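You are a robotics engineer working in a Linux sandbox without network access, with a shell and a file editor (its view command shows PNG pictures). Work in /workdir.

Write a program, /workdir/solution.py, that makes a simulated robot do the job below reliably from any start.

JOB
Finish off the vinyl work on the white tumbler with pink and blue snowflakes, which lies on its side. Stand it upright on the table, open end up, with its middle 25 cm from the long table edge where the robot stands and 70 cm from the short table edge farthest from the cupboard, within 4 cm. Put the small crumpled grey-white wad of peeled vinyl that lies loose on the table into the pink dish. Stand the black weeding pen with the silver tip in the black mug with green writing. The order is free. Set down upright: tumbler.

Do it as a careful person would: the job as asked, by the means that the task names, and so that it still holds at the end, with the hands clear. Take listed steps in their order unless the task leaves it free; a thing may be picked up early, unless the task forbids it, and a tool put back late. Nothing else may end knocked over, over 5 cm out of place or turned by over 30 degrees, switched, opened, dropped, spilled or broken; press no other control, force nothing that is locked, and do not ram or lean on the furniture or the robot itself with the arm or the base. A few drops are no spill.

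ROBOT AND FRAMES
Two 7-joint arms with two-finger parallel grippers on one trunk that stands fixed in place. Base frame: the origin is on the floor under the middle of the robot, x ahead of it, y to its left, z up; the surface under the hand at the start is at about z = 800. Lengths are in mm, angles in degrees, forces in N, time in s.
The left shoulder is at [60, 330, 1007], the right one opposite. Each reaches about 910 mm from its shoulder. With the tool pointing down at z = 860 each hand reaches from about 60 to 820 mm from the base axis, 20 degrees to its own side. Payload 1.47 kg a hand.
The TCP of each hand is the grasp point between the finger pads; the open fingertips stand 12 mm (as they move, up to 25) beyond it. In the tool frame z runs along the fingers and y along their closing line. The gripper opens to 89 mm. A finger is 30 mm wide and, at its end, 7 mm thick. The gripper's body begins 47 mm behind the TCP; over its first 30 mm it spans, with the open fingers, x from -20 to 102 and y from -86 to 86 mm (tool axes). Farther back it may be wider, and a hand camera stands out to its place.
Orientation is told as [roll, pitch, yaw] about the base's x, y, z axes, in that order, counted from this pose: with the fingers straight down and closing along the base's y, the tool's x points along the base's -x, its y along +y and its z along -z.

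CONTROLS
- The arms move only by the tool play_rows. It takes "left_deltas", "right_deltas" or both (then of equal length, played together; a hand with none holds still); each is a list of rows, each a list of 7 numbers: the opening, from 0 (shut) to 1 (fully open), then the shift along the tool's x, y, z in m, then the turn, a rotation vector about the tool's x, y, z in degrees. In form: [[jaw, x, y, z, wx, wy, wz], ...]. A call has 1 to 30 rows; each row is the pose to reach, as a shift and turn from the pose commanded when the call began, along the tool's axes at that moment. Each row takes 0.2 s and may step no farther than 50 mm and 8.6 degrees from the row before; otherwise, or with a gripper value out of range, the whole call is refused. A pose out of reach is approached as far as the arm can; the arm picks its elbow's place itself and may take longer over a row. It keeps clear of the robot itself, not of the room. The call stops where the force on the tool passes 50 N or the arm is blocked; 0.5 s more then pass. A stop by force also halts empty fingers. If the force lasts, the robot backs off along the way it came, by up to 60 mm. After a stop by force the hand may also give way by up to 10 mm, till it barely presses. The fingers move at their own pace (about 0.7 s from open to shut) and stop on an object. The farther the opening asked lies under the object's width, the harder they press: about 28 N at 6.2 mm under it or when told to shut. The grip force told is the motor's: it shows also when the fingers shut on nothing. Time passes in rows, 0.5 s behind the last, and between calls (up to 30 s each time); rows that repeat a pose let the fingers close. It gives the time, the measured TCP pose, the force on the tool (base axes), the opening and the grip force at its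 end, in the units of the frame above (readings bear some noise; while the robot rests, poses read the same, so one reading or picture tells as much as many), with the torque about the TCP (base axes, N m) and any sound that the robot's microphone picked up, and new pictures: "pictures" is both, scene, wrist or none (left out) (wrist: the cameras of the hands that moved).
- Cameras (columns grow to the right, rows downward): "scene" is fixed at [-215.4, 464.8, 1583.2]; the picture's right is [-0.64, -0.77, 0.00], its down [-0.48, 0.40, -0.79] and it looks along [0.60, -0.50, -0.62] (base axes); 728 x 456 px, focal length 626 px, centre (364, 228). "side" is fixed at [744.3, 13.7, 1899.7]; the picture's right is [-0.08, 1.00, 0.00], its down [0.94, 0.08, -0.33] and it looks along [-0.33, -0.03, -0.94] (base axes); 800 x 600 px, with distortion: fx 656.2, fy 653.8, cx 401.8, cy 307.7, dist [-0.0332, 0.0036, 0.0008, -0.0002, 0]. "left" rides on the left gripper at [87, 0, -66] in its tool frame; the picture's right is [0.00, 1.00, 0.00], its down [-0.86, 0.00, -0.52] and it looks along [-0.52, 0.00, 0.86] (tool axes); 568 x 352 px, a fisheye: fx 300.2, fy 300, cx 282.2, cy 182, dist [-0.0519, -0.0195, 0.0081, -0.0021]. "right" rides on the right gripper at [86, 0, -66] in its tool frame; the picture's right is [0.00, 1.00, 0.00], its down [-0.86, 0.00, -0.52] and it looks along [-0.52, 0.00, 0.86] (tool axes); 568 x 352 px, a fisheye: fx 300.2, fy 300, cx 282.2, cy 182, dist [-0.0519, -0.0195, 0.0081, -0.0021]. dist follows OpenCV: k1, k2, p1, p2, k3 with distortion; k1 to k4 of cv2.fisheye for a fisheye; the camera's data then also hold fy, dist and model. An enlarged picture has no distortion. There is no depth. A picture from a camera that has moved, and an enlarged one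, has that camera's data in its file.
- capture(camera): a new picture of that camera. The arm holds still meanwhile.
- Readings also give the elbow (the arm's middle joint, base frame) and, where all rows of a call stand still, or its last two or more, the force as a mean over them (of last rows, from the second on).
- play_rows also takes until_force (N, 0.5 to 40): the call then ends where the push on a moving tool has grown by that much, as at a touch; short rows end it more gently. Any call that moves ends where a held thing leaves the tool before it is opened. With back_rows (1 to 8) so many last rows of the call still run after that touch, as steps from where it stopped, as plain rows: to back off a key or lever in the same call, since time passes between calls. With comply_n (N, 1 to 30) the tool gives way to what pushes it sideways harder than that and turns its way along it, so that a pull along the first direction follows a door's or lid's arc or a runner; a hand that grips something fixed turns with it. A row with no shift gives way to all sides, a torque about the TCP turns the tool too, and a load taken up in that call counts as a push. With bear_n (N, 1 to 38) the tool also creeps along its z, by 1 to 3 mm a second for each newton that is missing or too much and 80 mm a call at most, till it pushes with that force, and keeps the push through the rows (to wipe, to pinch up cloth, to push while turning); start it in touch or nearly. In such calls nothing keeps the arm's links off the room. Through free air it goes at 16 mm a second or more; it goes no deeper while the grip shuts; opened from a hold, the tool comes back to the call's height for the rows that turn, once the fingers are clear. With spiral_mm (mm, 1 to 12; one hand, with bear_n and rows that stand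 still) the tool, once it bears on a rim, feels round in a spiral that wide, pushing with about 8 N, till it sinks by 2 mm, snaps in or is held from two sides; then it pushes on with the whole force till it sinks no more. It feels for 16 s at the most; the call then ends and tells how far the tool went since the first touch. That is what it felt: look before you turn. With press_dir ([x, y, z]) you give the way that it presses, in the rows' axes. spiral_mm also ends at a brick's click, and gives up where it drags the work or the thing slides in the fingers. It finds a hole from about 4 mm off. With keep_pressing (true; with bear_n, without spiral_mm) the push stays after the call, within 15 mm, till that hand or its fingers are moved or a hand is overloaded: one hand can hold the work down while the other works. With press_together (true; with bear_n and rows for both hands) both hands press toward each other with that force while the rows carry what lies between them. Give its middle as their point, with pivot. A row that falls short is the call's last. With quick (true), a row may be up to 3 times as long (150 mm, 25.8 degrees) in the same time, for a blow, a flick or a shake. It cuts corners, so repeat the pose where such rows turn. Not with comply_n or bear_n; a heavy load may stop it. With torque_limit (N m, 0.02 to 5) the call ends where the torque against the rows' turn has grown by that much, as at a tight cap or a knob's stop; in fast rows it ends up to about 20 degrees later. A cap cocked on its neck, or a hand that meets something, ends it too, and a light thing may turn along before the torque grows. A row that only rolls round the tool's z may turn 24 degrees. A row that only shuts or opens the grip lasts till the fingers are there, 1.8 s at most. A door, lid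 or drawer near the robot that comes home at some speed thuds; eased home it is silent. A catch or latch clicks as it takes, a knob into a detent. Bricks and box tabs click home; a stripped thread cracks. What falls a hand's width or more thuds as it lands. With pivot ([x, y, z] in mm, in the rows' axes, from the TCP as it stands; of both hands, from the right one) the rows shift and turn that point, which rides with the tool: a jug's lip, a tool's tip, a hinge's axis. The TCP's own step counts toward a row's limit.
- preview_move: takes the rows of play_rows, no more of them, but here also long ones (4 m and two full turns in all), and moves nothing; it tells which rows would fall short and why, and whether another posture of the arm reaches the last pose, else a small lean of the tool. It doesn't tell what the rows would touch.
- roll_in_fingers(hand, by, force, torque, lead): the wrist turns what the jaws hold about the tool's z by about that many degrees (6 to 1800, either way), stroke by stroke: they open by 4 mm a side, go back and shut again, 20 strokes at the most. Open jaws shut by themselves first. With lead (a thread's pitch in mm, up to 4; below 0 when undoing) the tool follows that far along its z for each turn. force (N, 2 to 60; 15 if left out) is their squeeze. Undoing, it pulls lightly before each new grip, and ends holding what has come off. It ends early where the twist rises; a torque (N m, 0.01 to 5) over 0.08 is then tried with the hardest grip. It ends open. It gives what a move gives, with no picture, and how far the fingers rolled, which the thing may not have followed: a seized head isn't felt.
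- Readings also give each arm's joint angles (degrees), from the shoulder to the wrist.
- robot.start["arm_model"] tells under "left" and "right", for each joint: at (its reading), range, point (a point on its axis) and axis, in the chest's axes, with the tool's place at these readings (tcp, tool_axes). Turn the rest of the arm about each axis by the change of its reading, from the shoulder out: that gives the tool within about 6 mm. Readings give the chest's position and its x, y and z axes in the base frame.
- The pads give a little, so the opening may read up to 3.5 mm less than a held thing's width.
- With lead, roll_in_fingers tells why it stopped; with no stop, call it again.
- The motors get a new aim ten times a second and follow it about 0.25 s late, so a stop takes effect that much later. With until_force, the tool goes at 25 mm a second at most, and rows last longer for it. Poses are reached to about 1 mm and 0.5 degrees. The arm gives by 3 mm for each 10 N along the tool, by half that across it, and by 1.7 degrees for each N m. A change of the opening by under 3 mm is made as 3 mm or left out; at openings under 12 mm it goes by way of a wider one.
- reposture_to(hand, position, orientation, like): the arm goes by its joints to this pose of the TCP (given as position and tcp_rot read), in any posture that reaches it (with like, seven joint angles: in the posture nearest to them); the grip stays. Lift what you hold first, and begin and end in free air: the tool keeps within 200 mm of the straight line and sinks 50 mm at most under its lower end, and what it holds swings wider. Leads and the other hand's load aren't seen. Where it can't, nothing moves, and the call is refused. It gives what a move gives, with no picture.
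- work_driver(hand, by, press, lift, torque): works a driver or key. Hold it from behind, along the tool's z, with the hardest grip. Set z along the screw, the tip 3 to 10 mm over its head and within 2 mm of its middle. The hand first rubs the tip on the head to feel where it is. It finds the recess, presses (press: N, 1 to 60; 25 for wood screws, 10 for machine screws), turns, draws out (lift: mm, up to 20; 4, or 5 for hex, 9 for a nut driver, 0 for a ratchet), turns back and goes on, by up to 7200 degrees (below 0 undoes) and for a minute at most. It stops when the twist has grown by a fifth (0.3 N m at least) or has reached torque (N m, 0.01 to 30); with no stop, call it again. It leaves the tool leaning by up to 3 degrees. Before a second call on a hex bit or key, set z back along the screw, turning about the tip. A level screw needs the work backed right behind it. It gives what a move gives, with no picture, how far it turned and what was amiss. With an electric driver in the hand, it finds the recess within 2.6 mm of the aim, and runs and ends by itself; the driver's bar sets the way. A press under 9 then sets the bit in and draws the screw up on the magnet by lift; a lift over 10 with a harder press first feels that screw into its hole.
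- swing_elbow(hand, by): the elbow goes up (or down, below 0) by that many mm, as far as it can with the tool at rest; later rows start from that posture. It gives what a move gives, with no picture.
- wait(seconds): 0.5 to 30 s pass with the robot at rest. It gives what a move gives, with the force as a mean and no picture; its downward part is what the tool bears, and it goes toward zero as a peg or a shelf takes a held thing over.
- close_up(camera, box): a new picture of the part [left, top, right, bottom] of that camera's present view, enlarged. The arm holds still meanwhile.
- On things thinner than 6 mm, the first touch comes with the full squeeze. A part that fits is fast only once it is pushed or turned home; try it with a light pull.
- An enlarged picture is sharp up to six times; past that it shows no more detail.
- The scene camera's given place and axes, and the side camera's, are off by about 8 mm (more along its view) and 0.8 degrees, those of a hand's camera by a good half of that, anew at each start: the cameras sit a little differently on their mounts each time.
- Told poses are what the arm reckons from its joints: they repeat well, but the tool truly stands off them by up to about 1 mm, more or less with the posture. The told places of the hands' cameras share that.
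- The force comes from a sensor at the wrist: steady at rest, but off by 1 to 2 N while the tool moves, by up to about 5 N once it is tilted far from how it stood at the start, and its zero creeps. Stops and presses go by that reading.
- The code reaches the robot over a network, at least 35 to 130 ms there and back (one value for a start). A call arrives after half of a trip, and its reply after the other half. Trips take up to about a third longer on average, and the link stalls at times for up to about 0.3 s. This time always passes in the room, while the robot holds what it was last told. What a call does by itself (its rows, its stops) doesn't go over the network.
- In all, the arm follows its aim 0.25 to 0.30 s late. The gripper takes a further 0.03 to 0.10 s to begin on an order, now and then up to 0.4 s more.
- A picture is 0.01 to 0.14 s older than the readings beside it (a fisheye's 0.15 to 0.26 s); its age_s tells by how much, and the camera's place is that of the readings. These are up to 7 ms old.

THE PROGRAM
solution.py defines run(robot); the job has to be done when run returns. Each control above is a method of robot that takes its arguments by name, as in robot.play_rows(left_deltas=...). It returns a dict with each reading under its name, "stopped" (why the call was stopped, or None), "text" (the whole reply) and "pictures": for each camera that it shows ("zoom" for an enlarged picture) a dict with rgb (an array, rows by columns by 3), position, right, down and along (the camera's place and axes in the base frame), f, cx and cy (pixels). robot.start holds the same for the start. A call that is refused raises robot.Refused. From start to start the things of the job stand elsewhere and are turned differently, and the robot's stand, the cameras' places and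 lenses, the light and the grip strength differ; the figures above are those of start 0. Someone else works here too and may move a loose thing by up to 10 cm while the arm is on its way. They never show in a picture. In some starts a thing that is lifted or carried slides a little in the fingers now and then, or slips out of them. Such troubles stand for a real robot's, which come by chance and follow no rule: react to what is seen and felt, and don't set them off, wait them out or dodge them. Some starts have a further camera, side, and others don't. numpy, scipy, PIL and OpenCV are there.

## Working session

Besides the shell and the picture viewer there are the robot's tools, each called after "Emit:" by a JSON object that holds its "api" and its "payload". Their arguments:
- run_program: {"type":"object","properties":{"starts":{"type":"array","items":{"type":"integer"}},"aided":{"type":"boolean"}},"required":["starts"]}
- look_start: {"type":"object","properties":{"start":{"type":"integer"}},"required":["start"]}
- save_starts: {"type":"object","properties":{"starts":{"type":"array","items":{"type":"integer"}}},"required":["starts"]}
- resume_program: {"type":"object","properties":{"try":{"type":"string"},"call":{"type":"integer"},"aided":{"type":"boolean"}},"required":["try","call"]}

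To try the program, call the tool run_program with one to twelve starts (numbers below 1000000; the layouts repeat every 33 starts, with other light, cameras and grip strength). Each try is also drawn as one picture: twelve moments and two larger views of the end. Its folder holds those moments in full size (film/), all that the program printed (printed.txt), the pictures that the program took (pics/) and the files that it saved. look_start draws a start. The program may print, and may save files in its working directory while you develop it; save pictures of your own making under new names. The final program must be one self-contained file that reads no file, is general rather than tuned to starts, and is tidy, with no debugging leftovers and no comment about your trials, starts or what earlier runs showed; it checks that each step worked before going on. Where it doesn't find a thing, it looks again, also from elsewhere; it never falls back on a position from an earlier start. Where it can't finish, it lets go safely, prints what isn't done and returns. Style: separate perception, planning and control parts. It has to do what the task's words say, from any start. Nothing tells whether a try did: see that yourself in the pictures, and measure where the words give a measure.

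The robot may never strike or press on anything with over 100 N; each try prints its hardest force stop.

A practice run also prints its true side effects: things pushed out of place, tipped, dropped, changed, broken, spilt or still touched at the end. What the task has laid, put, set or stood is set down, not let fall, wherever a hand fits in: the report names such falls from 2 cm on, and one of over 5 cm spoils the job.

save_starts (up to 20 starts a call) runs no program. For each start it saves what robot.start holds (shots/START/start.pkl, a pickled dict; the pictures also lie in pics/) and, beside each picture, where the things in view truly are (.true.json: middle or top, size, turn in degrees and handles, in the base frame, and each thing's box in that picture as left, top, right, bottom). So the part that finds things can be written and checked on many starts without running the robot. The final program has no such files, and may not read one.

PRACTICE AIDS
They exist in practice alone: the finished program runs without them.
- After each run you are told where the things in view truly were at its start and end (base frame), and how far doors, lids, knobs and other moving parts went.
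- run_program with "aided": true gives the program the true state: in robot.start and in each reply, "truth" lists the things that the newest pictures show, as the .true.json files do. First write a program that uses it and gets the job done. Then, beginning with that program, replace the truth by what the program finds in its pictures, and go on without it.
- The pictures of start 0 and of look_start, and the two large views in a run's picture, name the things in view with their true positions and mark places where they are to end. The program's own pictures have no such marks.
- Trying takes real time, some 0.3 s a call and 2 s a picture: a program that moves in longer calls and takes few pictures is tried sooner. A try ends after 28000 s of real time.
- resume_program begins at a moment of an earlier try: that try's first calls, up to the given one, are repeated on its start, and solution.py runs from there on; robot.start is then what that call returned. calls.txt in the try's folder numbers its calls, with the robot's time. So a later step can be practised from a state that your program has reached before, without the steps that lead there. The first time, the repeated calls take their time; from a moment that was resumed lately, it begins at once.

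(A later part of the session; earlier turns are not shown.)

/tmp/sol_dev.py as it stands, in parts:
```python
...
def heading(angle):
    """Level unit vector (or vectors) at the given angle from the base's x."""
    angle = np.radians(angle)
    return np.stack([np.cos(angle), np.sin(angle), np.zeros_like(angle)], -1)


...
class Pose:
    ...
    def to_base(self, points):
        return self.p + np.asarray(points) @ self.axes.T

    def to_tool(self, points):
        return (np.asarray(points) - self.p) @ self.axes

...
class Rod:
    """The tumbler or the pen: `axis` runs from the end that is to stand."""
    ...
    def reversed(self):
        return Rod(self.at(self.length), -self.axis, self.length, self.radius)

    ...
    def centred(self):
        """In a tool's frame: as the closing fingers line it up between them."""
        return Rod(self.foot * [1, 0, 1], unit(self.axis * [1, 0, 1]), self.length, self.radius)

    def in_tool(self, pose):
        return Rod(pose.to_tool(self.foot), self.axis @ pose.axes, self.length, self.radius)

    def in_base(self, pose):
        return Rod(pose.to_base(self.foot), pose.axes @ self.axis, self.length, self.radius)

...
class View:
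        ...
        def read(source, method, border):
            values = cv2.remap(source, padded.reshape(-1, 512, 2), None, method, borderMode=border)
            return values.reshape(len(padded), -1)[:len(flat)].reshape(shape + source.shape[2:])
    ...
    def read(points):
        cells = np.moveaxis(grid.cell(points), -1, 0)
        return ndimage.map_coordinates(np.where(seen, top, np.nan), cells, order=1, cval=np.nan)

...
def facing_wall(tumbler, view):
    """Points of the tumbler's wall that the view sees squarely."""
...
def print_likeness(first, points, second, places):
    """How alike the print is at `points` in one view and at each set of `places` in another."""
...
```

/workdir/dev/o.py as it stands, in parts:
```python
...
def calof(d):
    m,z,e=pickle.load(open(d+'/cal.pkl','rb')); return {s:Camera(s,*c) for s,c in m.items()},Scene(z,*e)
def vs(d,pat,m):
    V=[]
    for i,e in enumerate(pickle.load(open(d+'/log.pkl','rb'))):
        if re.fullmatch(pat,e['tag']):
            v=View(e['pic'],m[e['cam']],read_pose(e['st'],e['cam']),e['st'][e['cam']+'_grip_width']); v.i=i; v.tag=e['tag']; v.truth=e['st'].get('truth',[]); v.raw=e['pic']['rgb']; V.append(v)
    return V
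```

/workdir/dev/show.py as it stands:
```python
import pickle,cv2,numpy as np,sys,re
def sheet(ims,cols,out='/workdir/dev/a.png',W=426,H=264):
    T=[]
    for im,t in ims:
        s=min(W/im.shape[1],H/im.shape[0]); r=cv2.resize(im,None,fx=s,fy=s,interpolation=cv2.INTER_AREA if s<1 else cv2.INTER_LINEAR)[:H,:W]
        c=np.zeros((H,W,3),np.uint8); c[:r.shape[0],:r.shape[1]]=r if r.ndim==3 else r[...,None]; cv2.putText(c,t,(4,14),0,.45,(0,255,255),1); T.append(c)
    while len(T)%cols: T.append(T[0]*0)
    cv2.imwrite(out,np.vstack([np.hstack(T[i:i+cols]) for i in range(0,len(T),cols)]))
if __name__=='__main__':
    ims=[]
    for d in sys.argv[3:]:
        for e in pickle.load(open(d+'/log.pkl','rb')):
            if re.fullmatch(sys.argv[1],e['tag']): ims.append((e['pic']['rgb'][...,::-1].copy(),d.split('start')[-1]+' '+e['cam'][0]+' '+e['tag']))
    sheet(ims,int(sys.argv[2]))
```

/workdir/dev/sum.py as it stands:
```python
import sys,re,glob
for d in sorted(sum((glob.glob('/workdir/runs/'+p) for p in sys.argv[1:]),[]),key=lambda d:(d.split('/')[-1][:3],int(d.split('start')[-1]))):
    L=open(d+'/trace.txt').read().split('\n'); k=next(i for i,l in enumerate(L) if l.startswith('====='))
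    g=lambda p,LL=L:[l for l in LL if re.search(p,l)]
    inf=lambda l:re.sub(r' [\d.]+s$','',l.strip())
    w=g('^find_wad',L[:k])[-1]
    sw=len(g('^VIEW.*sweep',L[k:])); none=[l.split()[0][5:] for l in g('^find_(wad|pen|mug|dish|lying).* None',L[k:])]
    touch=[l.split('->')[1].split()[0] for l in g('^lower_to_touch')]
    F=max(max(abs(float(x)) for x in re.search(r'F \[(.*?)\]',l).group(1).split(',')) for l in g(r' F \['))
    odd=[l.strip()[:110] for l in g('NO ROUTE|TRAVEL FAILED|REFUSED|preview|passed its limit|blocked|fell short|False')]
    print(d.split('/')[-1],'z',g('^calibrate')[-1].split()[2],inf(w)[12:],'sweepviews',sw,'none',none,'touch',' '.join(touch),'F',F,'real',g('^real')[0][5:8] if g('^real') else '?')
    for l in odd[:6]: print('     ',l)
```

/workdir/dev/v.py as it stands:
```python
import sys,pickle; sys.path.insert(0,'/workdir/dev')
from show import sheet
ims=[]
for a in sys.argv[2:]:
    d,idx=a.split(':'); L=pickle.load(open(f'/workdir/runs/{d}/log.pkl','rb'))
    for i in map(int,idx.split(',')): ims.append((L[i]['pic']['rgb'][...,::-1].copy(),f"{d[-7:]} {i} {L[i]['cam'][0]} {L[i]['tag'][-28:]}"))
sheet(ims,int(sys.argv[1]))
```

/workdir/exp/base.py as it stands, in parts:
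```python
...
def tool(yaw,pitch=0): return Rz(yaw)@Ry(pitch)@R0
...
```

Emit:
{"api": "run_program", "payload": {"starts": [10,11,12,13,14,15], "aided": true}}

```text
start 10: the program ran to its end; ended at 409 s after 296 calls; force stops 0; side effects: none; picture: runs/015_start10/film.png
truly, at the start (base frame, mm): snowflake tumbler middle [638.0, 113.0, 837.0], turned -112.0 degrees; vinyl wad middle [456.0, 78.0, 806.0], turned -153.0 degrees; scrap dish middle [552.0, -139.0, 815.0], turned -48.0 degrees; weeding pen middle [248.0, -41.0, 807.0], turned -90.0 degrees; steel mug middle [253.0, -229.0, 844.0], turned 63.0 degrees; vinyl overhang middle [542.0, 151.0, 836.0], its own corners [[537.0, 152.0, 800.0], [538.0, 152.0, 800.0], [546.0, 149.0, 800.0], [546.0, 149.0, 800.0]], 39% lying open; weeding pen button middle [315.0, -40.0, 806.0], slid to -0.0 (shut 0.0, open 5.0); vinyl wad middle [562.0, -150.0, 811.0], turned -48.0 degrees; resin ball middle [502.0, 429.0, 823.0], turned -90.0 degrees; tumbler cradle middle [545.0, -320.0, 821.0], turned -90.0 degrees; eye bolt middle [550.0, 434.0, 808.0], turned 100.0 degrees; resin ball middle [620.0, 423.0, 826.0], turned -90.0 degrees; vinyl squeegee middle [490.0, -451.0, 805.0], turned -82.0 degrees
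truly, at the end (base frame, mm): snowflake tumbler middle [429.0, 244.0, 904.0], turned -160.0 degrees; craft table top [630.0, 100.0, 800.0], turned -90.0 degrees; vinyl wad middle [545.0, -129.0, 810.0], turned -160.0 degrees; scrap dish middle [552.0, -139.0, 815.0], turned -48.0 degrees; weeding pen middle [244.0, -228.0, 862.0], turned -169.0 degrees; steel mug middle [254.0, -232.0, 844.0], turned 62.0 degrees; epoxy cup middle [485.0, 600.0, 831.0], turned -90.0 degrees; resin ball middle [502.0, 429.0, 823.0], turned -90.0 degrees; paint brush middle [545.0, -530.0, 804.0], turned -2.0 degrees; microfibre cloth middle [543.0, -658.0, 803.0], its own corners [[466.0, -583.0, 803.0], [470.0, -730.0, 805.0], [617.0, -730.0, 804.0], [613.0, -583.0, 803.0]], 100% lying open; vinyl squeegee middle [490.0, -451.0, 805.0], turned -82.0 degrees; epoxy brush middle [465.0, 790.0, 804.0], turned -87.0 degrees; weeding pen button middle [253.0, -273.0, 910.0], slid to -0.0 (shut 0.0, open 5.0); heat gun switch middle [639.0, 685.0, 857.0], turned to -12.0 degrees (shut -12.0, open 12.0); eye bolt middle [550.0, 434.0, 808.0], turned 100.0 degrees; heat gun middle [613.0, 685.0, 827.0], turned -90.0 degrees
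truly, parts that move: weeding pen button slides from 0 (shut) to 5 (open) mm: -0 at the start, -0 to -0 on the way, -0 at the end; UV lamp key slides from 0 (shut) to 2 (open) mm: -0 at the start, -0 to -0 on the way, -0 at the end; heat gun switch turns from -12 (shut) to 12 (open) degrees: -12 at the start, -12 to -12 on the way, -12 at the end; kitchen scale tare button slides from 0 (shut) to 2 (open) mm: -0 at the start, -0 to -0 on the way, -0 at the end
Setback: the tumbler slipped out of the fingers
Setback: the tumbler slipped out of the fingers
Done: put the wad of vinyl into the pink dish
Done: stand the weeding pen in the black mug
Done: stand the tumbler upright at its place

start 11: the program ran to its end; ended at 301 s after 202 calls; force stops 0; side effects: none; picture: runs/015_start11/film.png
truly, at the start (base frame, mm): snowflake tumbler middle [638.0, 113.0, 837.0], turned -112.0 degrees; craft table top [630.0, 100.0, 800.0], turned -90.0 degrees; vinyl wad middle [383.0, 28.0, 806.0], turned -162.0 degrees; scrap dish middle [429.0, -95.0, 815.0], turned -84.0 degrees; weeding pen middle [248.0, -41.0, 807.0], turned -90.0 degrees; steel mug middle [253.0, -225.0, 844.0], turned -127.0 degrees; vinyl wad middle [431.0, -110.0, 811.0], turned -84.0 degrees; vinyl overhang middle [542.0, 151.0, 836.0], its own corners [[537.0, 152.0, 800.0], [538.0, 152.0, 800.0], [546.0, 149.0, 800.0], [546.0, 149.0, 800.0]], 39% lying open; tumbler cradle middle [545.0, -320.0, 821.0], turned -90.0 degrees
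truly, at the end (base frame, mm): snowflake tumbler middle [429.0, 251.0, 902.0], turned 4.0 degrees; craft table top [630.0, 100.0, 800.0], turned -90.0 degrees; vinyl wad middle [430.0, -85.0, 810.0], turned 140.0 degrees; scrap dish middle [429.0, -95.0, 815.0], turned -84.0 degrees; weeding pen middle [274.0, -269.0, 876.0], turned -132.0 degrees; steel mug middle [255.0, -230.0, 844.0], turned -127.0 degrees; epoxy cup middle [485.0, 600.0, 831.0], turned -90.0 degrees; weeding pen button middle [278.0, -281.0, 941.0], slid to -0.0 (shut 0.0, open 5.0); resin ball middle [502.0, 429.0, 823.0], turned -90.0 degrees; paint brush middle [545.0, -530.0, 804.0], turned -2.0 degrees; microfibre cloth middle [543.0, -658.0, 803.0], its own corners [[466.0, -583.0, 803.0], [470.0, -730.0, 805.0], [617.0, -730.0, 804.0], [613.0, -583.0, 803.0]], 100% lying open; vinyl squeegee middle [490.0, -451.0, 805.0], turned -82.0 degrees; epoxy brush middle [465.0, 790.0, 804.0], turned -87.0 degrees; heat gun switch middle [639.0, 685.0, 857.0], turned to -12.0 degrees (shut -12.0, open 12.0); eye bolt middle [550.0, 434.0, 808.0], turned 100.0 degrees; heat gun middle [613.0, 685.0, 827.0], turned -90.0 degrees
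truly, parts that move: UV lamp key slides from 0 (shut) to 2 (open) mm: -0 at the start, -0 to -0 on the way, -0 at the end; heat gun switch turns from -12 (shut) to 12 (open) degrees: -12 at the start, -12 to -12 on the way, -12 at the end; weeding pen button slides from 0 (shut) to 5 (open) mm: -0 at the start, -0 to -0 on the way, -0 at the end; kitchen scale tare button slides from 0 (shut) to 2 (open) mm: -0 at the start, -0 to -0 on the way, -0 at the end
Done: put the wad of vinyl into the pink dish
Done: stand the weeding pen in the black mug
Done: stand the tumbler upright at its place

start 12: the program ran to its end; ended at 304 s after 209 calls; force stops 0; side effects: none; picture: runs/015_start12/film.png
truly, at the start (base frame, mm): snowflake tumbler middle [638.0, 113.0, 837.0], turned -111.0 degrees; craft table top [630.0, 100.0, 800.0], turned -90.0 degrees; vinyl wad middle [399.0, 61.0, 806.0], turned 115.0 degrees; scrap dish middle [508.0, -186.0, 815.0], turned 9.0 degrees; weeding pen middle [248.0, -41.0, 807.0], turned -90.0 degrees; steel mug middle [323.0, -191.0, 844.0], turned 1.0 degrees; vinyl overhang middle [542.0, 151.0, 836.0], its own corners [[537.0, 152.0, 800.0], [537.0, 152.0, 800.0], [546.0, 149.0, 800.0], [546.0, 149.0, 800.0]], 39% lying open; weeding pen button middle [315.0, -40.0, 806.0], slid to -0.0 (shut 0.0, open 5.0); vinyl wad middle [523.0, -183.0, 811.0], turned 9.0 degrees; resin ball middle [502.0, 429.0, 823.0], turned -90.0 degrees
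truly, at the end (base frame, mm): snowflake tumbler middle [429.0, 251.0, 902.0], turned 14.0 degrees; craft table top [630.0, 100.0, 800.0], turned -90.0 degrees; vinyl wad middle [490.0, -185.0, 810.0], turned 113.0 degrees; scrap dish middle [507.0, -185.0, 815.0], turned 8.0 degrees; weeding pen middle [323.0, -183.0, 862.0], turned -136.0 degrees; steel mug middle [325.0, -194.0, 844.0], turned 1.0 degrees; epoxy cup middle [485.0, 600.0, 831.0], turned -90.0 degrees; resin ball middle [502.0, 429.0, 823.0], turned -90.0 degrees; paint brush middle [545.0, -530.0, 804.0], turned -2.0 degrees; microfibre cloth middle [543.0, -657.0, 803.0], its own corners [[466.0, -583.0, 803.0], [470.0, -730.0, 805.0], [617.0, -730.0, 804.0], [613.0, -583.0, 803.0]], 100% lying open; vinyl squeegee middle [490.0, -451.0, 805.0], turned -82.0 degrees; epoxy brush middle [465.0, 790.0, 804.0], turned -87.0 degrees; heat gun switch middle [639.0, 685.0, 857.0], turned to -12.0 degrees (shut -12.0, open 12.0); eye bolt middle [550.0, 434.0, 808.0], turned 100.0 degrees; long vinyl strip middle [446.0, 282.0, 876.0], its own corners [[460.0, 271.0, 925.0], [430.0, 287.0, 814.0], [425.0, 287.0, 815.0], [457.0, 275.0, 926.0]], 23% lying open; heat gun middle [613.0, 685.0, 827.0], turned -90.0 degrees
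truly, parts that move: weeding pen button slides from 0 (shut) to 5 (open) mm: -0 at the start, -0 to -0 on the way, -0 at the end; UV lamp key slides from 0 (shut) to 2 (open) mm: -0 at the start, -0 to -0 on the way, -0 at the end; heat gun switch turns from -12 (shut) to 12 (open) degrees: -12 at the start, -12 to -12 on the way, -12 at the end; kitchen scale tare button slides from 0 (shut) to 2 (open) mm: -0 at the start, -0 to -0 on the way, -0 at the end; UV lamp tray slides from 0 (shut) to 85 (open) mm: 0 at the start, 0 to 0 on the way, 0 at the end
Done: put the wad of vinyl into the pink dish
Done: stand the weeding pen in the black mug
Done: stand the tumbler upright at its place

start 13: the program ran to its end; ended at 310 s after 204 calls; force stops 0; side effects: none; picture: runs/015_start13/film.png
truly, at the start (base frame, mm): snowflake tumbler middle [638.0, 163.0, 837.0], turned -112.0 degrees; craft table top [630.0, 150.0, 800.0], turned -90.0 degrees; vinyl wad middle [250.0, -51.0, 806.0], turned 91.0 degrees; scrap dish middle [396.0, -12.0, 815.0], turned 72.0 degrees; weeding pen middle [248.0, 9.0, 807.0], turned -90.0 degrees; steel mug middle [244.0, -178.0, 844.0], turned 6.0 degrees; vinyl overhang middle [542.0, 201.0, 836.0], its own corners [[538.0, 202.0, 800.0], [538.0, 202.0, 800.0], [546.0, 199.0, 800.0], [546.0, 199.0, 800.0]], 39% lying open; vinyl wad middle [400.0, 2.0, 811.0], turned 72.0 degrees; tumbler cradle middle [545.0, -270.0, 821.0], turned -90.0 degrees
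truly, at the end (base frame, mm): snowflake tumbler middle [428.0, 288.0, 904.0], turned -5.0 degrees; craft table top [630.0, 150.0, 800.0], turned -90.0 degrees; vinyl wad middle [388.0, -27.0, 810.0], turned 79.0 degrees; scrap dish middle [396.0, -12.0, 815.0], turned 72.0 degrees; weeding pen middle [244.0, -169.0, 862.0], turned -133.0 degrees; steel mug middle [245.0, -180.0, 844.0], turned 5.0 degrees; epoxy cup middle [485.0, 650.0, 831.0], turned -90.0 degrees; resin ball middle [502.0, 479.0, 823.0], turned -90.0 degrees; microfibre cloth middle [543.0, -608.0, 803.0], its own corners [[466.0, -533.0, 803.0], [470.0, -680.0, 805.0], [617.0, -680.0, 804.0], [613.0, -533.0, 803.0]], 100% lying open; eye bolt middle [550.0, 484.0, 808.0], turned 100.0 degrees; paint brush middle [545.0, -480.0, 804.0], turned -2.0 degrees; vinyl squeegee middle [490.0, -401.0, 805.0], turned -82.0 degrees; epoxy brush middle [465.0, 840.0, 804.0], turned -87.0 degrees; heat gun switch middle [639.0, 735.0, 857.0], turned to -12.0 degrees (shut -12.0, open 12.0); resin ball middle [620.0, 473.0, 826.0], turned -90.0 degrees; heat gun middle [613.0, 735.0, 827.0], turned -90.0 degrees
truly, parts that move: weeding pen button slides from 0 (shut) to 5 (open) mm: -0 at the start, -0 to -0 on the way, -0 at the end; UV lamp key slides from 0 (shut) to 2 (open) mm: -0 at the start, -0 to -0 on the way, -0 at the end; heat gun switch turns from -12 (shut) to 12 (open) degrees: -12 at the start, -12 to -12 on the way, -12 at the end; kitchen scale tare button slides from 0 (shut) to 2 (open) mm: -0 at the start, -0 to -0 on the way, -0 at the end
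Done: put the wad of vinyl into the pink dish
Done: stand the weeding pen in the black mug
Done: stand the tumbler upright at its place

start 14: the program ran to its end; ended at 293 s after 192 calls; force stops 0; side effects: none; picture: runs/015_start14/film.png
truly, at the start (base frame, mm): snowflake tumbler middle [638.0, 113.0, 837.0], turned -112.0 degrees; craft table top [630.0, 100.0, 800.0], turned -90.0 degrees; vinyl wad middle [319.0, 120.0, 806.0], turned -16.0 degrees; scrap dish middle [467.0, -94.0, 815.0], turned -1.0 degrees; weeding pen middle [248.0, -41.0, 807.0], turned -90.0 degrees; steel mug middle [232.0, -199.0, 844.0], turned -56.0 degrees; vinyl overhang middle [542.0, 151.0, 836.0], its own corners [[537.0, 152.0, 800.0], [538.0, 152.0, 800.0], [546.0, 149.0, 800.0], [546.0, 149.0, 800.0]], 39% lying open; resin ball middle [502.0, 429.0, 823.0], turned -90.0 degrees; eye bolt middle [550.0, 434.0, 808.0], turned 100.0 degrees; weeding pen button middle [315.0, -40.0, 806.0], slid to -0.0 (shut 0.0, open 5.0); vinyl wad middle [482.0, -94.0, 811.0], turned -1.0 degrees; resin ball middle [620.0, 423.0, 826.0], turned -90.0 degrees; tool tray middle [609.0, 454.0, 804.0], turned -77.0 degrees
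truly, at the end (base frame, mm): snowflake tumbler middle [429.0, 250.0, 903.0], turned -1.0 degrees; craft table top [630.0, 100.0, 800.0], turned -90.0 degrees; vinyl wad middle [451.0, -95.0, 810.0], turned -16.0 degrees; scrap dish middle [467.0, -94.0, 815.0], turned -1.0 degrees; weeding pen middle [261.0, -217.0, 874.0], turned -117.0 degrees; steel mug middle [236.0, -201.0, 844.0], turned -60.0 degrees; epoxy cup middle [485.0, 600.0, 831.0], turned -90.0 degrees; resin ball middle [502.0, 429.0, 823.0], turned -90.0 degrees; paint brush middle [545.0, -530.0, 804.0], turned -2.0 degrees; microfibre cloth middle [543.0, -658.0, 803.0], its own corners [[466.0, -583.0, 803.0], [470.0, -730.0, 805.0], [617.0, -730.0, 804.0], [613.0, -583.0, 803.0]], 100% lying open; vinyl squeegee middle [490.0, -451.0, 805.0], turned -82.0 degrees; epoxy brush middle [465.0, 790.0, 804.0], turned -87.0 degrees; heat gun switch middle [639.0, 685.0, 857.0], turned to -12.0 degrees (shut -12.0, open 12.0); eye bolt middle [550.0, 434.0, 808.0], turned 100.0 degrees; weeding pen button middle [273.0, -236.0, 937.0], slid to -0.0 (shut 0.0, open 5.0); heat gun middle [613.0, 685.0, 827.0], turned -90.0 degrees
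truly, parts that move: weeding pen button slides from 0 (shut) to 5 (open) mm: -0 at the start, -0 to -0 on the way, -0 at the end; UV lamp key slides from 0 (shut) to 2 (open) mm: -0 at the start, -0 to -0 on the way, -0 at the end; heat gun switch turns from -12 (shut) to 12 (open) degrees: -12 at the start, -12 to -12 on the way, -12 at the end; kitchen scale tare button slides from 0 (shut) to 2 (open) mm: -0 at the start, -0 to -0 on the way, -0 at the end
Done: put the wad of vinyl into the pink dish
Done: stand the weeding pen in the black mug
Done: stand the tumbler upright at its place

start 15: the program ran to its end; ended at 414 s after 289 calls; force stops 0; side effects: none; picture: runs/015_start15/film.png
truly, at the start (base frame, mm): snowflake tumbler middle [688.0, 63.0, 837.0], turned -112.0 degrees; craft table top [680.0, 50.0, 800.0], turned -90.0 degrees; vinyl wad middle [534.0, 43.0, 806.0], turned -169.0 degrees; scrap dish middle [488.0, -134.0, 815.0], turned -85.0 degrees; weeding pen middle [298.0, -91.0, 807.0], turned -90.0 degrees; steel mug middle [332.0, -220.0, 844.0], turned 31.0 degrees; vinyl wad middle [490.0, -149.0, 811.0], turned -85.0 degrees; vinyl overhang middle [592.0, 101.0, 836.0], its own corners [[587.0, 102.0, 800.0], [588.0, 102.0, 800.0], [596.0, 99.0, 800.0], [596.0, 99.0, 800.0]], 39% lying open; resin ball middle [552.0, 379.0, 823.0], turned -90.0 degrees
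truly, at the end (base frame, mm): snowflake tumbler middle [481.0, 202.0, 903.0], turned -46.0 degrees; craft table top [680.0, 50.0, 800.0], turned -90.0 degrees; vinyl wad middle [486.0, -120.0, 810.0], turned -72.0 degrees; scrap dish middle [488.0, -134.0, 815.0], turned -85.0 degrees; weeding pen middle [308.0, -180.0, 876.0], turned 60.0 degrees; steel mug middle [331.0, -220.0, 844.0], turned 31.0 degrees; epoxy cup middle [535.0, 550.0, 831.0], turned -90.0 degrees; epoxy brush middle [515.0, 740.0, 804.0], turned -87.0 degrees; vinyl squeegee middle [540.0, -501.0, 805.0], turned -82.0 degrees; paint brush middle [595.0, -580.0, 804.0], turned -2.0 degrees; microfibre cloth middle [593.0, -708.0, 803.0], its own corners [[516.0, -633.0, 803.0], [520.0, -780.0, 805.0], [667.0, -780.0, 804.0], [663.0, -633.0, 803.0]], 100% lying open; resin ball middle [552.0, 379.0, 823.0], turned -90.0 degrees
truly, parts that move: heat gun switch turns from -12 (shut) to 12 (open) degrees: -12 at the start, -12 to -12 on the way, -12 at the end; weeding pen button slides from 0 (shut) to 5 (open) mm: -0 at the start, -0 to -0 on the way, -0 at the end; kitchen scale tare button slides from 0 (shut) to 2 (open) mm: -0 at the start, -0 to -0 on the way, -0 at the end
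Setback: the fingers did not close on the wad
Setback: the pen is no longer where it was
Done: put the wad of vinyl into the pink dish
Done: stand the weeding pen in the black mug
Done: stand the tumbler upright at its place
```

```bash
cd /workdir && python3 dev/sum.py '015_*'; for s in 10 11 12; do echo == $s; awk '/===== pen/{f=1} /===== tumbler/{f=0} f' runs/015_start$s/trace.txt | tail -n 26 | cut -c1-170; done
```

```text
015_start10 z 801 [454.   80.  807.5] (0.082 0.026) sweepviews 0 none [] touch -4.3 None -2.02 -3.37 -4.74 F 3.0 real 567
      foot_is_open -> False (0.557 0.595)
      is_in_place tumbler -> False  4.9s
      foot_is_open -> False (0.58 0.624)
      is_in_place tumbler -> False  4.4s
      foot_is_open -> False (0.576 0.627)
015_start11 z 800 [382.   30.  806.3] (0.066 0.06) sweepviews 0 none [] touch -3.02 None -2.43 -0.323 1.45 F 2.8 real 450
      foot_is_open -> False (0.548 0.628)
015_start12 z 800 [400.   62.  805.8] (0.062 0.057) sweepviews 0 none [] touch -2.25 None -1.66 -0.713 -2.28 F 2.9 real 443
      foot_is_open -> False (0.527 0.584)
015_start13 z 801 [252.  -50.  806.7] (0.077 0.048) sweepviews 0 none [] touch -2.73 None -2.35 -4.3 20.8 F 10.5 real 450
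      foot_is_open -> False (0.55 0.594)
015_start14 z 801 [322.  122.  807.1] (0.072 0.054) sweepviews 0 none [] touch -3.54 None -2.35 -1.5 -4.24 F 3.4 real 426
      foot_is_open -> False (0.527 0.582)
015_start15 z 802 [532.   42.  807.7] (0.07 0.063) sweepviews 0 none ['pen'] touch -3.68 -3.68 None -2.61 -1.51 -3.59 -2.79 -6.32 F 3.4 real 539
      pen_is_in_mug -> False (0.376 0.72)
      is_in_place pen -> False  14.4s
      foot_is_open -> False (0.557 0.609)
== 10
  # 135 194.4 play r 3 [291.1, -40.6, 828.6] F [-0.1, 0.1, 0.2] w 13.2 27.9 
  # 136 195.7 play r 3 [290.5, -40.7, 859.0] F [-0.2, 0.0, 0.1] w 13.2 27.6 
     IN pen [-40.    1.   25.5] tilt 90 z 828.0
VIEW 27 right put_pen bler[638,113,837]-112/90 wad[545,-129,810]-160/0 dish[552,-139,815]-48/0 pen[248,-41,838]-91/90 mug[253,-229,844]63/0 wad[562,-150,811]-48/0
pen_end_error -> 0.5  
  # 139 201.3 play r 20 [243.6, -240.0, 1035.7] F [0.4, -0.3, 0.1] w 13.2 28.0 
     IN pen [-39.9   0.7  25.4] tilt 163 z 925.0
carry_to_place -> Put P[ 243.4 -239.9  924.4] x-75 z-75 t66 o32.0  8.8s
  # 140 206.1 play r 13 [243.5, -239.9, 938.1] F [0.5, 0.1, 0.2] w 13.2 28.1 
     IN pen [-40.4   1.   24.9] tilt 162 z 827.0
  # 141 210.6 play r 21 [243.2, -239.9, 921.0] F [0.0, -0.4, 0.5] w 13.2 27.6 stopped in row 20 (right hand): the force on the tool changed by as much as was asked; the
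     IN pen [-40.3   0.8  24.9] tilt 162 z 810.0
lower_to_touch right P[ 243.4 -239.9  924.4] x-75 z-75 t66 -> -3.37  11.7s
  # 142 212.2 play r 5 [245.7, -246.0, 921.4] F [-0.1, 1.2, 1.1] w 13.2 27.8 
     IN pen [-40.6   1.2  25.4] tilt 162 z 811.0
  # 143 213.7 play r 3 [245.7, -246.0, 921.4] F [0.3, 0.3, 0.2] w 16.8 0.1 
  # 144 214.9 play r 3 [245.7, -246.0, 921.4] F [0.3, 0.3, 0.2] w 19.9 0.0 
  # 145 216.3 play r 3 [245.7, -246.0, 921.4] F [0.3, 0.3, 0.1] w 31.9 0.0 
  # 146 218.9 play r 10 [234.2, -206.9, 1030.1] F [0.6, -0.2, 0.2] w 31.9 0.1 
  # 148 223.0 play r 16 [283.5, -194.2, 1055.8] F [0.0, 0.1, 0.2] w 31.9 0.0 
  # 149 224.6 play r 3 [282.8, -194.6, 1056.0] F [0.2, 0.1, 0.3] w 88.3 0.1 
VIEW 28 right check/pen/is_in_place bler[638,113,837]-112/90 wad[545,-129,810]-160/0 dish[552,-139,815]-48/0 pen[244,-228,862]-169/138 mug[254,-232,844]62/0 wad[562,-150,
VIEW 29 right check/pen/is_in_place/zoom
mug_is_unmoved -> True  
pen_is_in_mug -> True (0.144 0.639) 
is_in_place pen -> True  6.7s
== 11
  # 132 194.3 play r 3 [293.6, -41.8, 827.4] F [-0.3, -0.3, 0.2] w 12.8 27.0 
  # 133 195.5 play r 3 [293.1, -42.1, 857.7] F [-0.5, -0.3, -0.2] w 12.8 27.9 
     IN pen [-43.6   0.7  25.5] tilt 90 z 828.0
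VIEW 27 right put_pen bler[638,113,837]-112/90 wad[430,-85,810]140/0 dish[429,-95,815]-84/0 pen[247,-42,837]-91/90 mug[253,-225,844]-127/0 wad[431,-110,811]-84/0
pen_end_error -> -5  
  # 136 201.4 play r 22 [269.8, -252.8, 1034.2] F [-0.1, -0.7, -0.2] w 12.4 27.9 
     IN pen [-43.2   0.9  24.2] tilt 170 z 921.0
carry_to_place -> Put P[ 270.4 -251.9  923.9] x-75 z-75 t74 o32.0  7.5s
  # 137 205.9 play r 13 [271.1, -251.4, 937.7] F [-0.5, -0.5, 0.3] w 12.4 27.1 
     IN pen [-43.9   1.   23.7] tilt 170 z 825.0
  # 138 209.9 play r 21 [270.2, -251.5, 923.6] F [-0.7, -0.5, 0.2] w 12.4 28.2 stopped in row 17 (right hand): the force on the tool changed by as much as was asked; the
     IN pen [-42.8   1.   23.3] tilt 170 z 811.0
lower_to_touch right P[ 270.4 -251.9  923.9] x-75 z-75 t74 -> -0.323  9.3s
  # 139 211.5 play r 5 [272.5, -257.9, 924.2] F [-0.4, 0.1, 0.2] w 12.4 28.1 
     IN pen [-43.2   1.5  24. ] tilt 170 z 811.0
  # 140 212.9 play r 3 [272.5, -257.9, 924.2] F [-0.1, -0.6, 0.2] w 16.0 0.0 
  # 141 214.1 play r 3 [272.5, -257.9, 924.2] F [-0.2, -0.4, 0.3] w 19.3 0.1 
  # 142 215.5 play r 3 [272.5, -257.9, 924.2] F [-0.2, -0.6, 0.2] w 32.0 0.1 
  # 143 218.1 play r 10 [260.9, -215.8, 1027.2] F [-0.1, -0.5, 0.2] w 32.0 0.0 
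  # 145 222.1 play r 16 [314.9, -216.7, 1054.1] F [0.0, -0.5, 0.0] w 32.0 0.0 
  # 146 223.7 play r 3 [314.5, -216.7, 1054.0] F [-0.4, -0.3, -0.3] w 88.7 0.0 
VIEW 28 right check/pen/is_in_place bler[638,113,837]-112/90 wad[430,-85,810]140/0 dish[429,-95,815]-84/0 pen[274,-269,876]-132/170 mug[255,-230,844]-127/0 wad[431,-110,8
VIEW 29 right check/pen/is_in_place/zoom
mug_is_unmoved -> True  
pen_is_in_mug -> True (0.0821 0.637) 
is_in_place pen -> True  5.5s
== 12
     IN pen [-41.4   0.5  25.4] tilt 90 z 828.0
VIEW 27 right put_pen bler[638,113,837]-111/90 wad[490,-185,810]113/0 dish[507,-185,815]8/0 pen[248,-41,837]-91/90 mug[323,-191,844]1/0 wad[522,-183,811]8/0
pen_end_error -> 2.5  
  # 142 201.6 play r 18 [329.7, -192.0, 1034.0] F [0.4, -1.5, 0.5] w 12.0 23.5 
     IN pen [-41.2   1.1  25.5] tilt 162 z 922.0
carry_to_place -> Put P[ 330.  -192.   922.7] x-60 z-60 t66 o32.0  10.1s
  # 143 206.1 play r 13 [330.0, -192.4, 936.0] F [0.7, -1.7, 0.7] w 12.0 23.7 
     IN pen [-41.    0.8  25.9] tilt 163 z 824.0
  # 144 210.0 play r 21 [330.8, -192.1, 922.0] F [0.9, -1.9, 1.5] w 12.0 24.1 stopped in row 17 (right hand): the force on the tool changed by as much as was asked; the
     IN pen [-41.4   1.1  25.1] tilt 162 z 810.0
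lower_to_touch right P[ 330.  -192.   922.7] x-60 z-60 t66 -> -0.713  12.6s
  # 145 211.6 play r 5 [333.9, -197.7, 922.5] F [0.0, -1.3, 1.1] w 12.0 23.8 
     IN pen [-41.7   1.4  25.6] tilt 162 z 811.0
  # 146 213.2 play r 3 [334.5, -198.4, 922.6] F [0.5, -1.5, 0.6] w 15.6 0.1 
  # 147 214.4 play r 3 [334.5, -198.4, 922.6] F [0.6, -1.8, 0.6] w 18.9 0.0 
  # 148 215.8 play r 3 [334.5, -198.4, 922.6] F [0.6, -1.7, 0.5] w 32.0 0.1 
  # 149 218.2 play r 9 [313.5, -162.7, 1031.3] F [0.3, -1.5, 0.1] w 31.6 0.0 
  # 151 219.9 play r 4 [313.9, -162.0, 1116.3] F [0.1, -1.9, 0.6] w 32.0 0.0 
  # 152 223.0 repo r 0 [355.5, -155.0, 1109.6] F [-0.3, -0.4, 0.0] w 31.6 0.1 
  # 154 224.7 play r 5 [327.2, -171.4, 1062.5] F [-0.1, -0.1, 0.4] w 31.6 0.1 
  # 155 226.3 play r 3 [327.1, -171.4, 1062.2] F [-0.3, -0.5, 0.1] w 88.8 0.1 
VIEW 28 right check/pen/is_in_place bler[638,113,837]-111/90 wad[490,-185,810]113/0 dish[507,-185,815]8/0 pen[323,-183,862]-136/138 mug[325,-194,844]1/0 wad[522,-183,811]
VIEW 29 right check/pen/is_in_place/zoom
mug_is_unmoved -> True  
pen_is_in_mug -> True (0.132 0.598) 
is_in_place pen -> True  8.8s
```

```bash
cd /workdir && awk '/===== pen/{f=1} /===== tumbler/{f=0} f' runs/015_start15/trace.txt | grep -v '^  #' | cut -c1-230; echo; awk '/===== tumbler/{f=1} f' runs/015_start13/trace.txt | tail -n 36 | cut -c1-200; cat src/25_checks.py
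```

```text
===== pen
VIEW 27 left pen/prepare/mug/examine bler[688,63,837]-112/90 wad[486,-120,810]-72/0 dish[488,-134,815]-85/0 pen[298,-91,807]-90/90 mug[332,-220,844]31/0 wad[490,-149,811]-85/0
VIEW 28 left pen/prepare/mug/examine/zoom
find_mug -> Mug[ 320.5 -202.5  801.7] hNone ((0.61 0.76)) 
VIEW 29 left prepare/pen/examine bler[688,63,837]-112/90 wad[486,-120,810]-72/0 dish[488,-134,815]-85/0 pen[298,-91,807]-90/90 mug[332,-220,844]31/0 wad[490,-149,811]-85/0
VIEW 30 left prepare/pen/examine/zoom
find_pen -> Rod[299.  -89.  807.7] b-1 z0.00 (0.887 0.793 1.07 1.35) 
pick pen -> (left Grasp P[264.6 -88.4 832.2] x179 z-1 t35 o26)  
VIEW 31 left take bler[688,63,837]-112/90 wad[486,-120,810]-72/0 dish[488,-134,815]-85/0 pen[298,-91,807]-90/90 mug[332,-220,844]31/0 wad[490,-149,811]-85/0
find_pen -> None (0 0 0 0) 
SETBACK Setback('the pen is no longer where it was')
===== pen
VIEW 32 left pen/prepare/mug/examine bler[688,63,837]-112/90 wad[486,-120,810]-72/0 dish[488,-134,815]-85/0 pen[298,-91,807]-90/90 mug[332,-220,844]31/0 wad[490,-149,811]-85/0
VIEW 33 left pen/prepare/mug/examine/zoom
find_mug -> Mug[ 321.  -204.   801.7] hNone ((0.62 0.81)) 
VIEW 34 left prepare/pen/examine bler[688,63,837]-112/90 wad[486,-120,810]-72/0 dish[488,-134,815]-85/0 pen[298,-91,807]-90/90 mug[332,-220,844]31/0 wad[490,-149,811]-85/0
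VIEW 35 left prepare/pen/examine/zoom
find_pen -> Rod[299.  -89.  807.7] b-1 z0.00 (0.884 0.788 1.09 1.38) 1.1s
pick pen -> (left Grasp P[264.6 -88.4 832.2] x-1 z-1 t35 o26)  1.8s
VIEW 36 left take bler[688,63,837]-112/90 wad[486,-120,810]-72/0 dish[488,-134,815]-85/0 pen[298,-91,807]-90/90 mug[332,-220,844]31/0 wad[490,-149,811]-85/0
find_pen -> Rod[299.  -92.  807.7] b-1 z0.00 (0.896 0.821 1.04 1.38) 
confirm pen -> [-0.1 -3.   0. ]  
lower_to_touch left P[264.5 -91.4 832.2] x-1 z-1 t35 -> -2.61  6.0s
     IN pen [13.5  0.2 38.5] tilt 90 z 827.0
     IN pen [13.5  0.1 38.4] tilt 90 z 829.0
carry_to_place -> Put P[305.6   0.6 832.2] x-1 z-1 t35 o26  2.4s
     IN pen [13.4 -0.2 38.2] tilt 90 z 813.0
     IN pen [13.6  0.3 38.6] tilt 90 z 797.0
lower_to_touch left P[305.6   0.6 832.2] x-1 z-1 t35 -> -1.51  5.5s
VIEW 37 right check/pen/is_in_place bler[688,63,837]-112/90 wad[486,-120,810]-72/0 dish[488,-134,815]-85/0 pen[339,-1,807]-90/90 mug[332,-220,844]31/0 wad[490,-149,811]-85/0
VIEW 38 right check/pen/is_in_place/zoom
mug_is_unmoved -> True  
pen_is_in_mug -> False (0.376 0.72) 
is_in_place pen -> False  14.4s
===== pen
VIEW 39 right pen/prepare/mug/examine bler[688,63,837]-112/90 wad[486,-120,810]-72/0 dish[488,-134,815]-85/0 pen[339,-1,807]-90/90 mug[332,-220,844]31/0 wad[490,-149,811]-85/0
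VIEW 40 right pen/prepare/mug/examine/zoom
find_mug -> Mug[ 322.5 -207.5  801.7] h-76.0 ((0.63 0.69) (0.31 0.1)) 
VIEW 41 right prepare/pen/examine bler[688,63,837]-112/90 wad[486,-120,810]-72/0 dish[488,-134,815]-85/0 pen[339,-1,807]-90/90 mug[332,-220,844]31/0 wad[490,-149,811]-85/0
VIEW 42 right prepare/pen/examine/zoom
find_pen -> Rod[341.2  -0.8 807.7] b-1 z0.00 (0.912 0.838 1.11 1.34) 
pick pen -> (right Grasp P[382.2  -1.5 829.6] x-1 z179 t6 o36)  3.0s
VIEW 43 right take bler[688,63,837]-112/90 wad[486,-120,810]-72/0 dish[488,-134,815]-85/0 pen[339,-1,807]-90/90 mug[332,-220,844]31/0 wad[490,-149,811]-85/0
find_pen -> Rod[342.2   0.2 807.7] b-1 z0.00 (0.901 0.875 0.999 1.01) 
confirm pen -> [0. 1. 0.]  
lower_to_touch right P[382.2  -0.5 829.6] x-1 z179 t6 -> -3.59  5.2s
     IN pen [-41.7   1.1  22.9] tilt 90 z 828.0
VIEW 44 right put_pen bler[688,63,837]-112/90 wad[486,-120,810]-72/0 dish[488,-134,815]-85/0 pen[338,-1,839]-91/90 mug[332,-220,844]31/0 wad[490,-149,811]-85/0
pen_end_error -> -5  
     IN pen [-43.    1.4  22.2] tilt 170 z 925.0
carry_to_place -> Put P[ 315.  -194.6  925.4] x120 z120 t74 o32.0  8.5s
     IN pen [-42.9   1.5  22. ] tilt 170 z 827.0
     IN pen [-42.2   1.2  21.7] tilt 170 z 811.0
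lower_to_touch right P[ 315.  -194.6  925.4] x120 z120 t74 -> -2.79  9.0s
     IN pen [-43.    1.3  22.3] tilt 170 z 812.0
VIEW 45 right check/pen/is_in_place bler[688,63,837]-112/90 wad[486,-120,810]-72/0 dish[488,-134,815]-85/0 pen[308,-180,876]60/170 mug[331,-220,844]31/0 wad[490,-149,811]-85/0
VIEW 46 right check/pen/is_in_place/zoom
mug_is_unmoved -> True  
pen_is_in_mug -> True (0.107 0.629) 
is_in_place pen -> True  5.8s

tumbler_is_unmoved -> True  
  # 175 268.9 play l 1 [644.3, 159.3, 842.7] F [-0.1, 0.1, 0.2] w 80.7 0.1 
  # 176 270.3 play l 1 [644.4, 159.3, 842.7] F [0.0, 0.0, 0.0] w 78.1 0.0 
  # 177 271.7 play l 1 [644.3, 159.2, 842.8] F [0.0, 0.1, 0.2] w 73.9 0.2 
  # 178 273.1 play l 1 [644.3, 159.2, 842.8] F [-0.1, 0.1, 0.1] w 73.7 17.9 
  # 179 274.4 play l 3 [644.3, 159.2, 842.8] F [-0.1, 0.0, -0.4] w 77.2 0.2 
  # 180 275.8 play l 3 [644.3, 159.2, 842.9] F [-0.2, 0.0, -0.3] w 73.7 28.5 
VIEW 36 left take bler[637,162,837]-111/90 wad[388,-27,810]79/0 dish[396,-12,815]72/0 pen[244,-169,862]-133/138 mug[245,-180,844]5/0 wad[400,2,811]72/0
  # 182 277.2 play l 3 [644.0, 159.5, 872.5] F [-0.3, 0.1, -3.0] w 73.7 27.8 
     IN tumbler [-6.9  0.2  6.1] tilt 90 z 829.0
  # 184 283.3 play l 25 [431.3, 290.2, 946.3] F [1.9, -4.0, 10.5] w 73.7 28.0 
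     IN tumbler [-40.8   0.3   7.4] tilt 5 z 799.0
carry_to_place -> Put P[430.2 293.3 911.1] x90 z90 t85 o88.8  35.0s
VIEW 37 left put_tumbler bler[432,294,905]-5/5 wad[388,-27,810]79/0 dish[396,-12,815]72/0 pen[244,-169,862]-133/138 mug[245,-180,844]5/0 wad[400,2,811]72/0
tumbler_in_hand -> Rod[-22.9   0.    6.3] b0 z-0.14 (0.73 [  3.  -15.8   0. ]) 
  # 187 285.4 play l 3 [428.7, 298.0, 952.1] F [0.9, -1.4, -2.4] w 73.7 27.6 
     IN tumbler [-40.5  -0.4   7.5] tilt 7 z 804.0
carry_to_place -> Put P[430.2 295.5 926.7] x90 z90 t82 o88.8  7.9s
  # 188 286.7 play l 2 [429.6, 297.2, 947.5] F [0.4, -1.0, -0.7] w 73.7 27.5 stopped in row 2 (left hand): the force on the tool changed by as much as was asked; the c
     IN tumbler [-40.9  -0.4   7.5] tilt 7 z 799.0
lower_to_touch left P[430.2 295.5 926.7] x90 z90 t82 -> 20.8  6.0s
  # 189 288.1 play l 3 [429.7, 296.9, 947.5] F [0.9, -1.4, -0.1] w 77.2 0.0 
  # 190 289.4 play l 3 [429.7, 296.9, 947.5] F [0.9, -1.2, 0.2] w 81.2 0.0 
  # 191 290.8 play l 3 [429.7, 296.8, 947.5] F [0.9, -1.2, 0.0] w 88.9 0.2 
  # 192 294.2 play l 14 [429.1, 212.9, 1069.9] F [0.7, -1.2, 0.1] w 88.9 0.0 
  # 194 296.4 play l 6 [368.5, 273.0, 1146.6] F [0.5, -1.6, 0.3] w 88.9 0.1 
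  # 195 299.9 repo l 0 [464.4, 296.0, 1154.4] F [-0.1, -0.2, -0.2] w 88.9 0.1 
  # 197 302.1 play l 7 [390.0, 301.2, 1154.2] F [-0.3, 0.0, 0.0] w 88.9 0.1 
VIEW 38 left check/tumbler/is_in_place bler[428,288,904]-5/2 wad[388,-27,810]79/0 dish[396,-12,815]72/0 pen[244,-169,862]-133/138 mug[245,-180,844]5/0
VIEW 39 left check/tumbler/is_in_place/zoom
find_standing_tumbler -> Rod[426.2 290.5 903.2] b0 z1.00 0.992 
is_in_place tumbler -> True  9.0s
  # 201 304.6 play l 7 [466.1, 294.8, 1153.5] F [0.1, -0.2, 0.1] w 88.9 0.0 
  # 202 307.2 repo l 0 [340.3, 599.3, 1139.8] F [-0.1, -0.3, 0.1] w 88.9 0.1 
  # 204 310.0 play l 6 [339.3, 600.6, 1141.1] F [0.0, -0.1, 0.1] w 88.9 0.0 
real 450.3443675041199
def facing_wall(tumbler, view):
    """Points of the tumbler's wall that the view sees squarely."""
    toward = view.position - tumbler.foot
    toward = unit(toward - (toward @ tumbler.axis) * tumbler.axis)
    ring = heading(np.arange(-45.0, 46.0, 5.0))[:, :2] @ [toward, np.cross(tumbler.axis, toward)]
    along = tumbler.at(np.arange(20.0, tumbler.length - 10.0, 3.0))
    points = (along[:, None] + tumbler.radius * ring).reshape(-1, 3)
    return points[view.sample(points)[1]]


def shows_print(view, tumbler):
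    points = facing_wall(tumbler, view)
    return len(points) > 100 and redness(view.sample(points)[0]).std() > 0.07


def print_likeness(first, points, second, places):
    """How alike the print is at `points` in one view and at each set of `places` in another."""
    def read(view, where):
        size = float(np.median(view.pixel_size(np.reshape(where, (-1, 3))[::17])))
        values, seen = view.sample(where, blur(redness(view.colour), max(0.6, 1.6 / size)))
        return np.clip(values, -0.3, 0.3), seen
    wanted, _ = read(first, points)
    values, seen = read(second, places)
    share = seen / (seen.sum(axis=-1, keepdims=True) + 1e-6)
    wanted, values = (v - (v * share).sum(axis=-1, keepdims=True) for v in (wanted, values))
    spreads = [(v ** 2 * share).sum(axis=-1) + 1e-4 for v in (wanted, values)]
    likeness = (wanted * values * share).sum(axis=-1) / np.sqrt(spreads[0] * spreads[1])
    return likeness * ramp(seen.mean(axis=-1), 0.2, 0.4)


def tumbler_is_unmoved(before, now, tumbler):
    points = facing_wall(tumbler, now)
    points = points[before.sample(points)[1]]
    if len(points) < 100:
        return False
    shifts = Grid.around(np.zeros(2), 6.0, 1.5).points(0.0).reshape(-1, 1, 3)
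    return print_likeness(before, points, now, points + shifts).max() > 0.5


def tumbler_in_hand(gripped, now, held):
    """The held tumbler in the tool's frame after any slide since the view `gripped`, or None."""
    points = facing_wall(held.in_base(gripped.tool), gripped)[::2]
    local = gripped.tool.to_tool(points)
    best = np.zeros(3)
    for step, counts in ((3.0, (9, 14, 5)), (0.75, (4, 4, 4))):
        slides = best + step * np.array(list(itertools.product(*(range(-n, n + 1) for n in counts))))
        turns = Rotation.from_euler("y", slides[:, :1], degrees=True).as_matrix()
        shifts = np.c_[slides[:, 1], np.zeros(len(slides)), slides[:, 2]]
        places = now.tool.to_base(local @ turns.transpose(0, 2, 1) + shifts[:, None])
        likeness = print_likeness(gripped, points, now, places)
        k = np.argmax(likeness - 0.004 * np.linalg.norm(slides * [1.0, 0.5, 1.0], axis=1))
        best = slides[k]
    tumbler_in_hand.info = (likeness[k], best)
    return held.in_base(Pose(shifts[k], turns[k])) if likeness[k] > 0.65 else None


def pen_end_error(view, pen):
    """How far beyond its expected place the pen's rear end shows; None where no pen shows."""
    along = np.arange(pen.length - 60.0, pen.length + 30.0, 0.5)
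    line = pen.at(along)
    aside = unit(np.cross(pen.axis, view.position - pen.at(pen.length)))
    light = np.array([np.log(lightness(view.sample(line + offset * aside)[0]))
                      for offset in (-1.5, 0.0, 1.5)]).mean(axis=0)
    steps = np.convolve(light, np.r_[np.ones(16), -np.ones(16)] / 16, "valid")
    crests = np.flatnonzero((steps > 0.55) & (steps == ndimage.maximum_filter1d(steps, 13)))
    return along[crests[-1] + 16] - pen.length if len(crests) else None


def pen_is_in_mug(view, mug):
    """Whether a view from above shows the black pen against the mug's light inside."""
    grid = Grid.around(mug.centre, MUG_RADIUS, 0.5)
    z = mug.centre[2] + MUG_HEIGHT
    colour, seen = view.map(grid, z)
    seen &= np.linalg.norm((grid.points(z) - mug.centre)[..., :2], axis=-1) < MUG_RADIUS - 6.0
    light = np.log(lightness(colour))
    patches = kernel_mean(light, seen, ring_kernel(grid, 0.0, 4.0), 0.9)
    pen_is_in_mug.info = (np.exp(np.nanmin(patches)), np.exp(np.nanmedian(patches)))
    return bool(np.nanmin(patches) < np.nanmedian(patches) - 1.0)
```

```bash
cd /workdir && cat dev/o.py | head -40; python3 dev/v.py 2 015_start13:36,37 
```

```text
exec(open('/workdir/dev/d.py').read())
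def runs(pat): return sorted(glob.glob('/workdir/runs/'+pat),key=lambda d:(d.split('/')[-1][:3],int(sn(d))))
def calof(d):
    m,z,e=pickle.load(open(d+'/cal.pkl','rb')); return {s:Camera(s,*c) for s,c in m.items()},Scene(z,*e)
def vs(d,pat,m):
    V=[]
    for i,e in enumerate(pickle.load(open(d+'/log.pkl','rb'))):
        if re.fullmatch(pat,e['tag']):
            v=View(e['pic'],m[e['cam']],read_pose(e['st'],e['cam']),e['st'][e['cam']+'_grip_width']); v.i=i; v.tag=e['tag']; v.truth=e['st'].get('truth',[]); v.raw=e['pic']['rgb']; V.append(v)
    return V
```

View /workdir/dev/a.png

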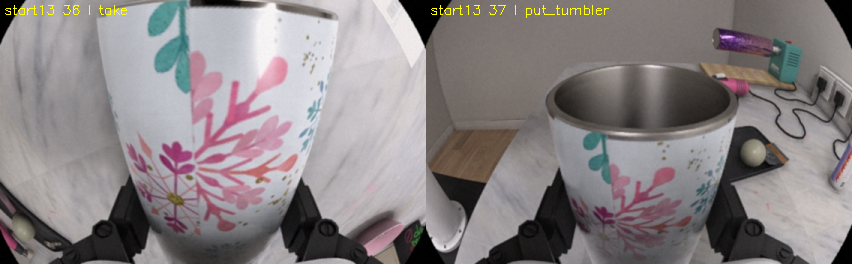

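```bash
cd /workdir && cat > dev/x1.py <<'E'
exec(open('/workdir/dev/o.py').read())
d='/workdir/runs/015_start13'
m,sc=calof(d)
V=vs(d,'take|put_tumbler',m)
g,n=[v for v in V if v.i in(36,37)]
T=[t for t in g.truth if t['name']=='snowflake tumbler'][0]
ax=heading(T['yaw']+90)
c=np.array(T['centre'],float)
rod=Rod(c-102.5*ax,ax,205.,37.)
held=rod.in_tool(g.tool)
if held.axis[0]<0: held=held.reversed()
print(held, held.centre)
held=held.centred()
points=facing_wall(held.in_base(g.tool),g)[::2]
local=g.tool.to_tool(points)
print(len(points), local[:,0].min(), local[:,0].max())
for x in range(-45,10,3):
    sl=np.array([(a,x,z) for a in np.arange(-9,9.1,1.5) for z in np.arange(-9,9.1,1.5)])
    turns=Rotation.from_euler('y',sl[:,:1],degrees=True).as_matrix()
    sh=np.c_[sl[:,1],np.zeros(len(sl)),sl[:,2]]
    L=print_likeness(g,points,n,n.tool.to_base(local@turns.transpose(0,2,1)+sh[:,None]))
    k=L.argmax(); print(x,round(L[k],2),sl[k])
E
python3 dev/x1.py
```

```text
Rod(foot=array([-109.38,    0.14,   15.49]), axis=array([ 1.  , -0.  , -0.09]), length=205.0, radius=37.0) [-7.27 -0.01  6.56]
271 -34.94904384692728 81.60567933342789
-45 0.59 [ -9. -45.   9.]
-42 0.6 [ -7.5 -42.    9. ]
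-39 0.61 [ -6.  -39.    7.5]
-36 0.62 [ -4.5 -36.    9. ]
-33 0.62 [ -1.5 -33.    9. ]
-30 0.62 [  0. -30.   9.]
-27 0.62 [  1.5 -27.    9. ]
-24 0.63 [  0. -24.   3.]
-21 0.64 [  0. -21.   0.]
-18 0.68 [  1.5 -18.   -1.5]
-15 0.7 [  4.5 -15.    0. ]
-12 0.71 [  7.5 -12.    3. ]
-9 0.7 [ 9. -9.  3.]
-6 0.69 [ 9. -6.  0.]
-3 0.64 [ 9.  -3.  -1.5]
0 0.61 [ 9.   0.  -4.5]
3 0.52 [ 9.  3. -6.]
6 0.45 [ 9.   6.  -4.5]
9 0.42 [ 9.   9.  -7.5]
```

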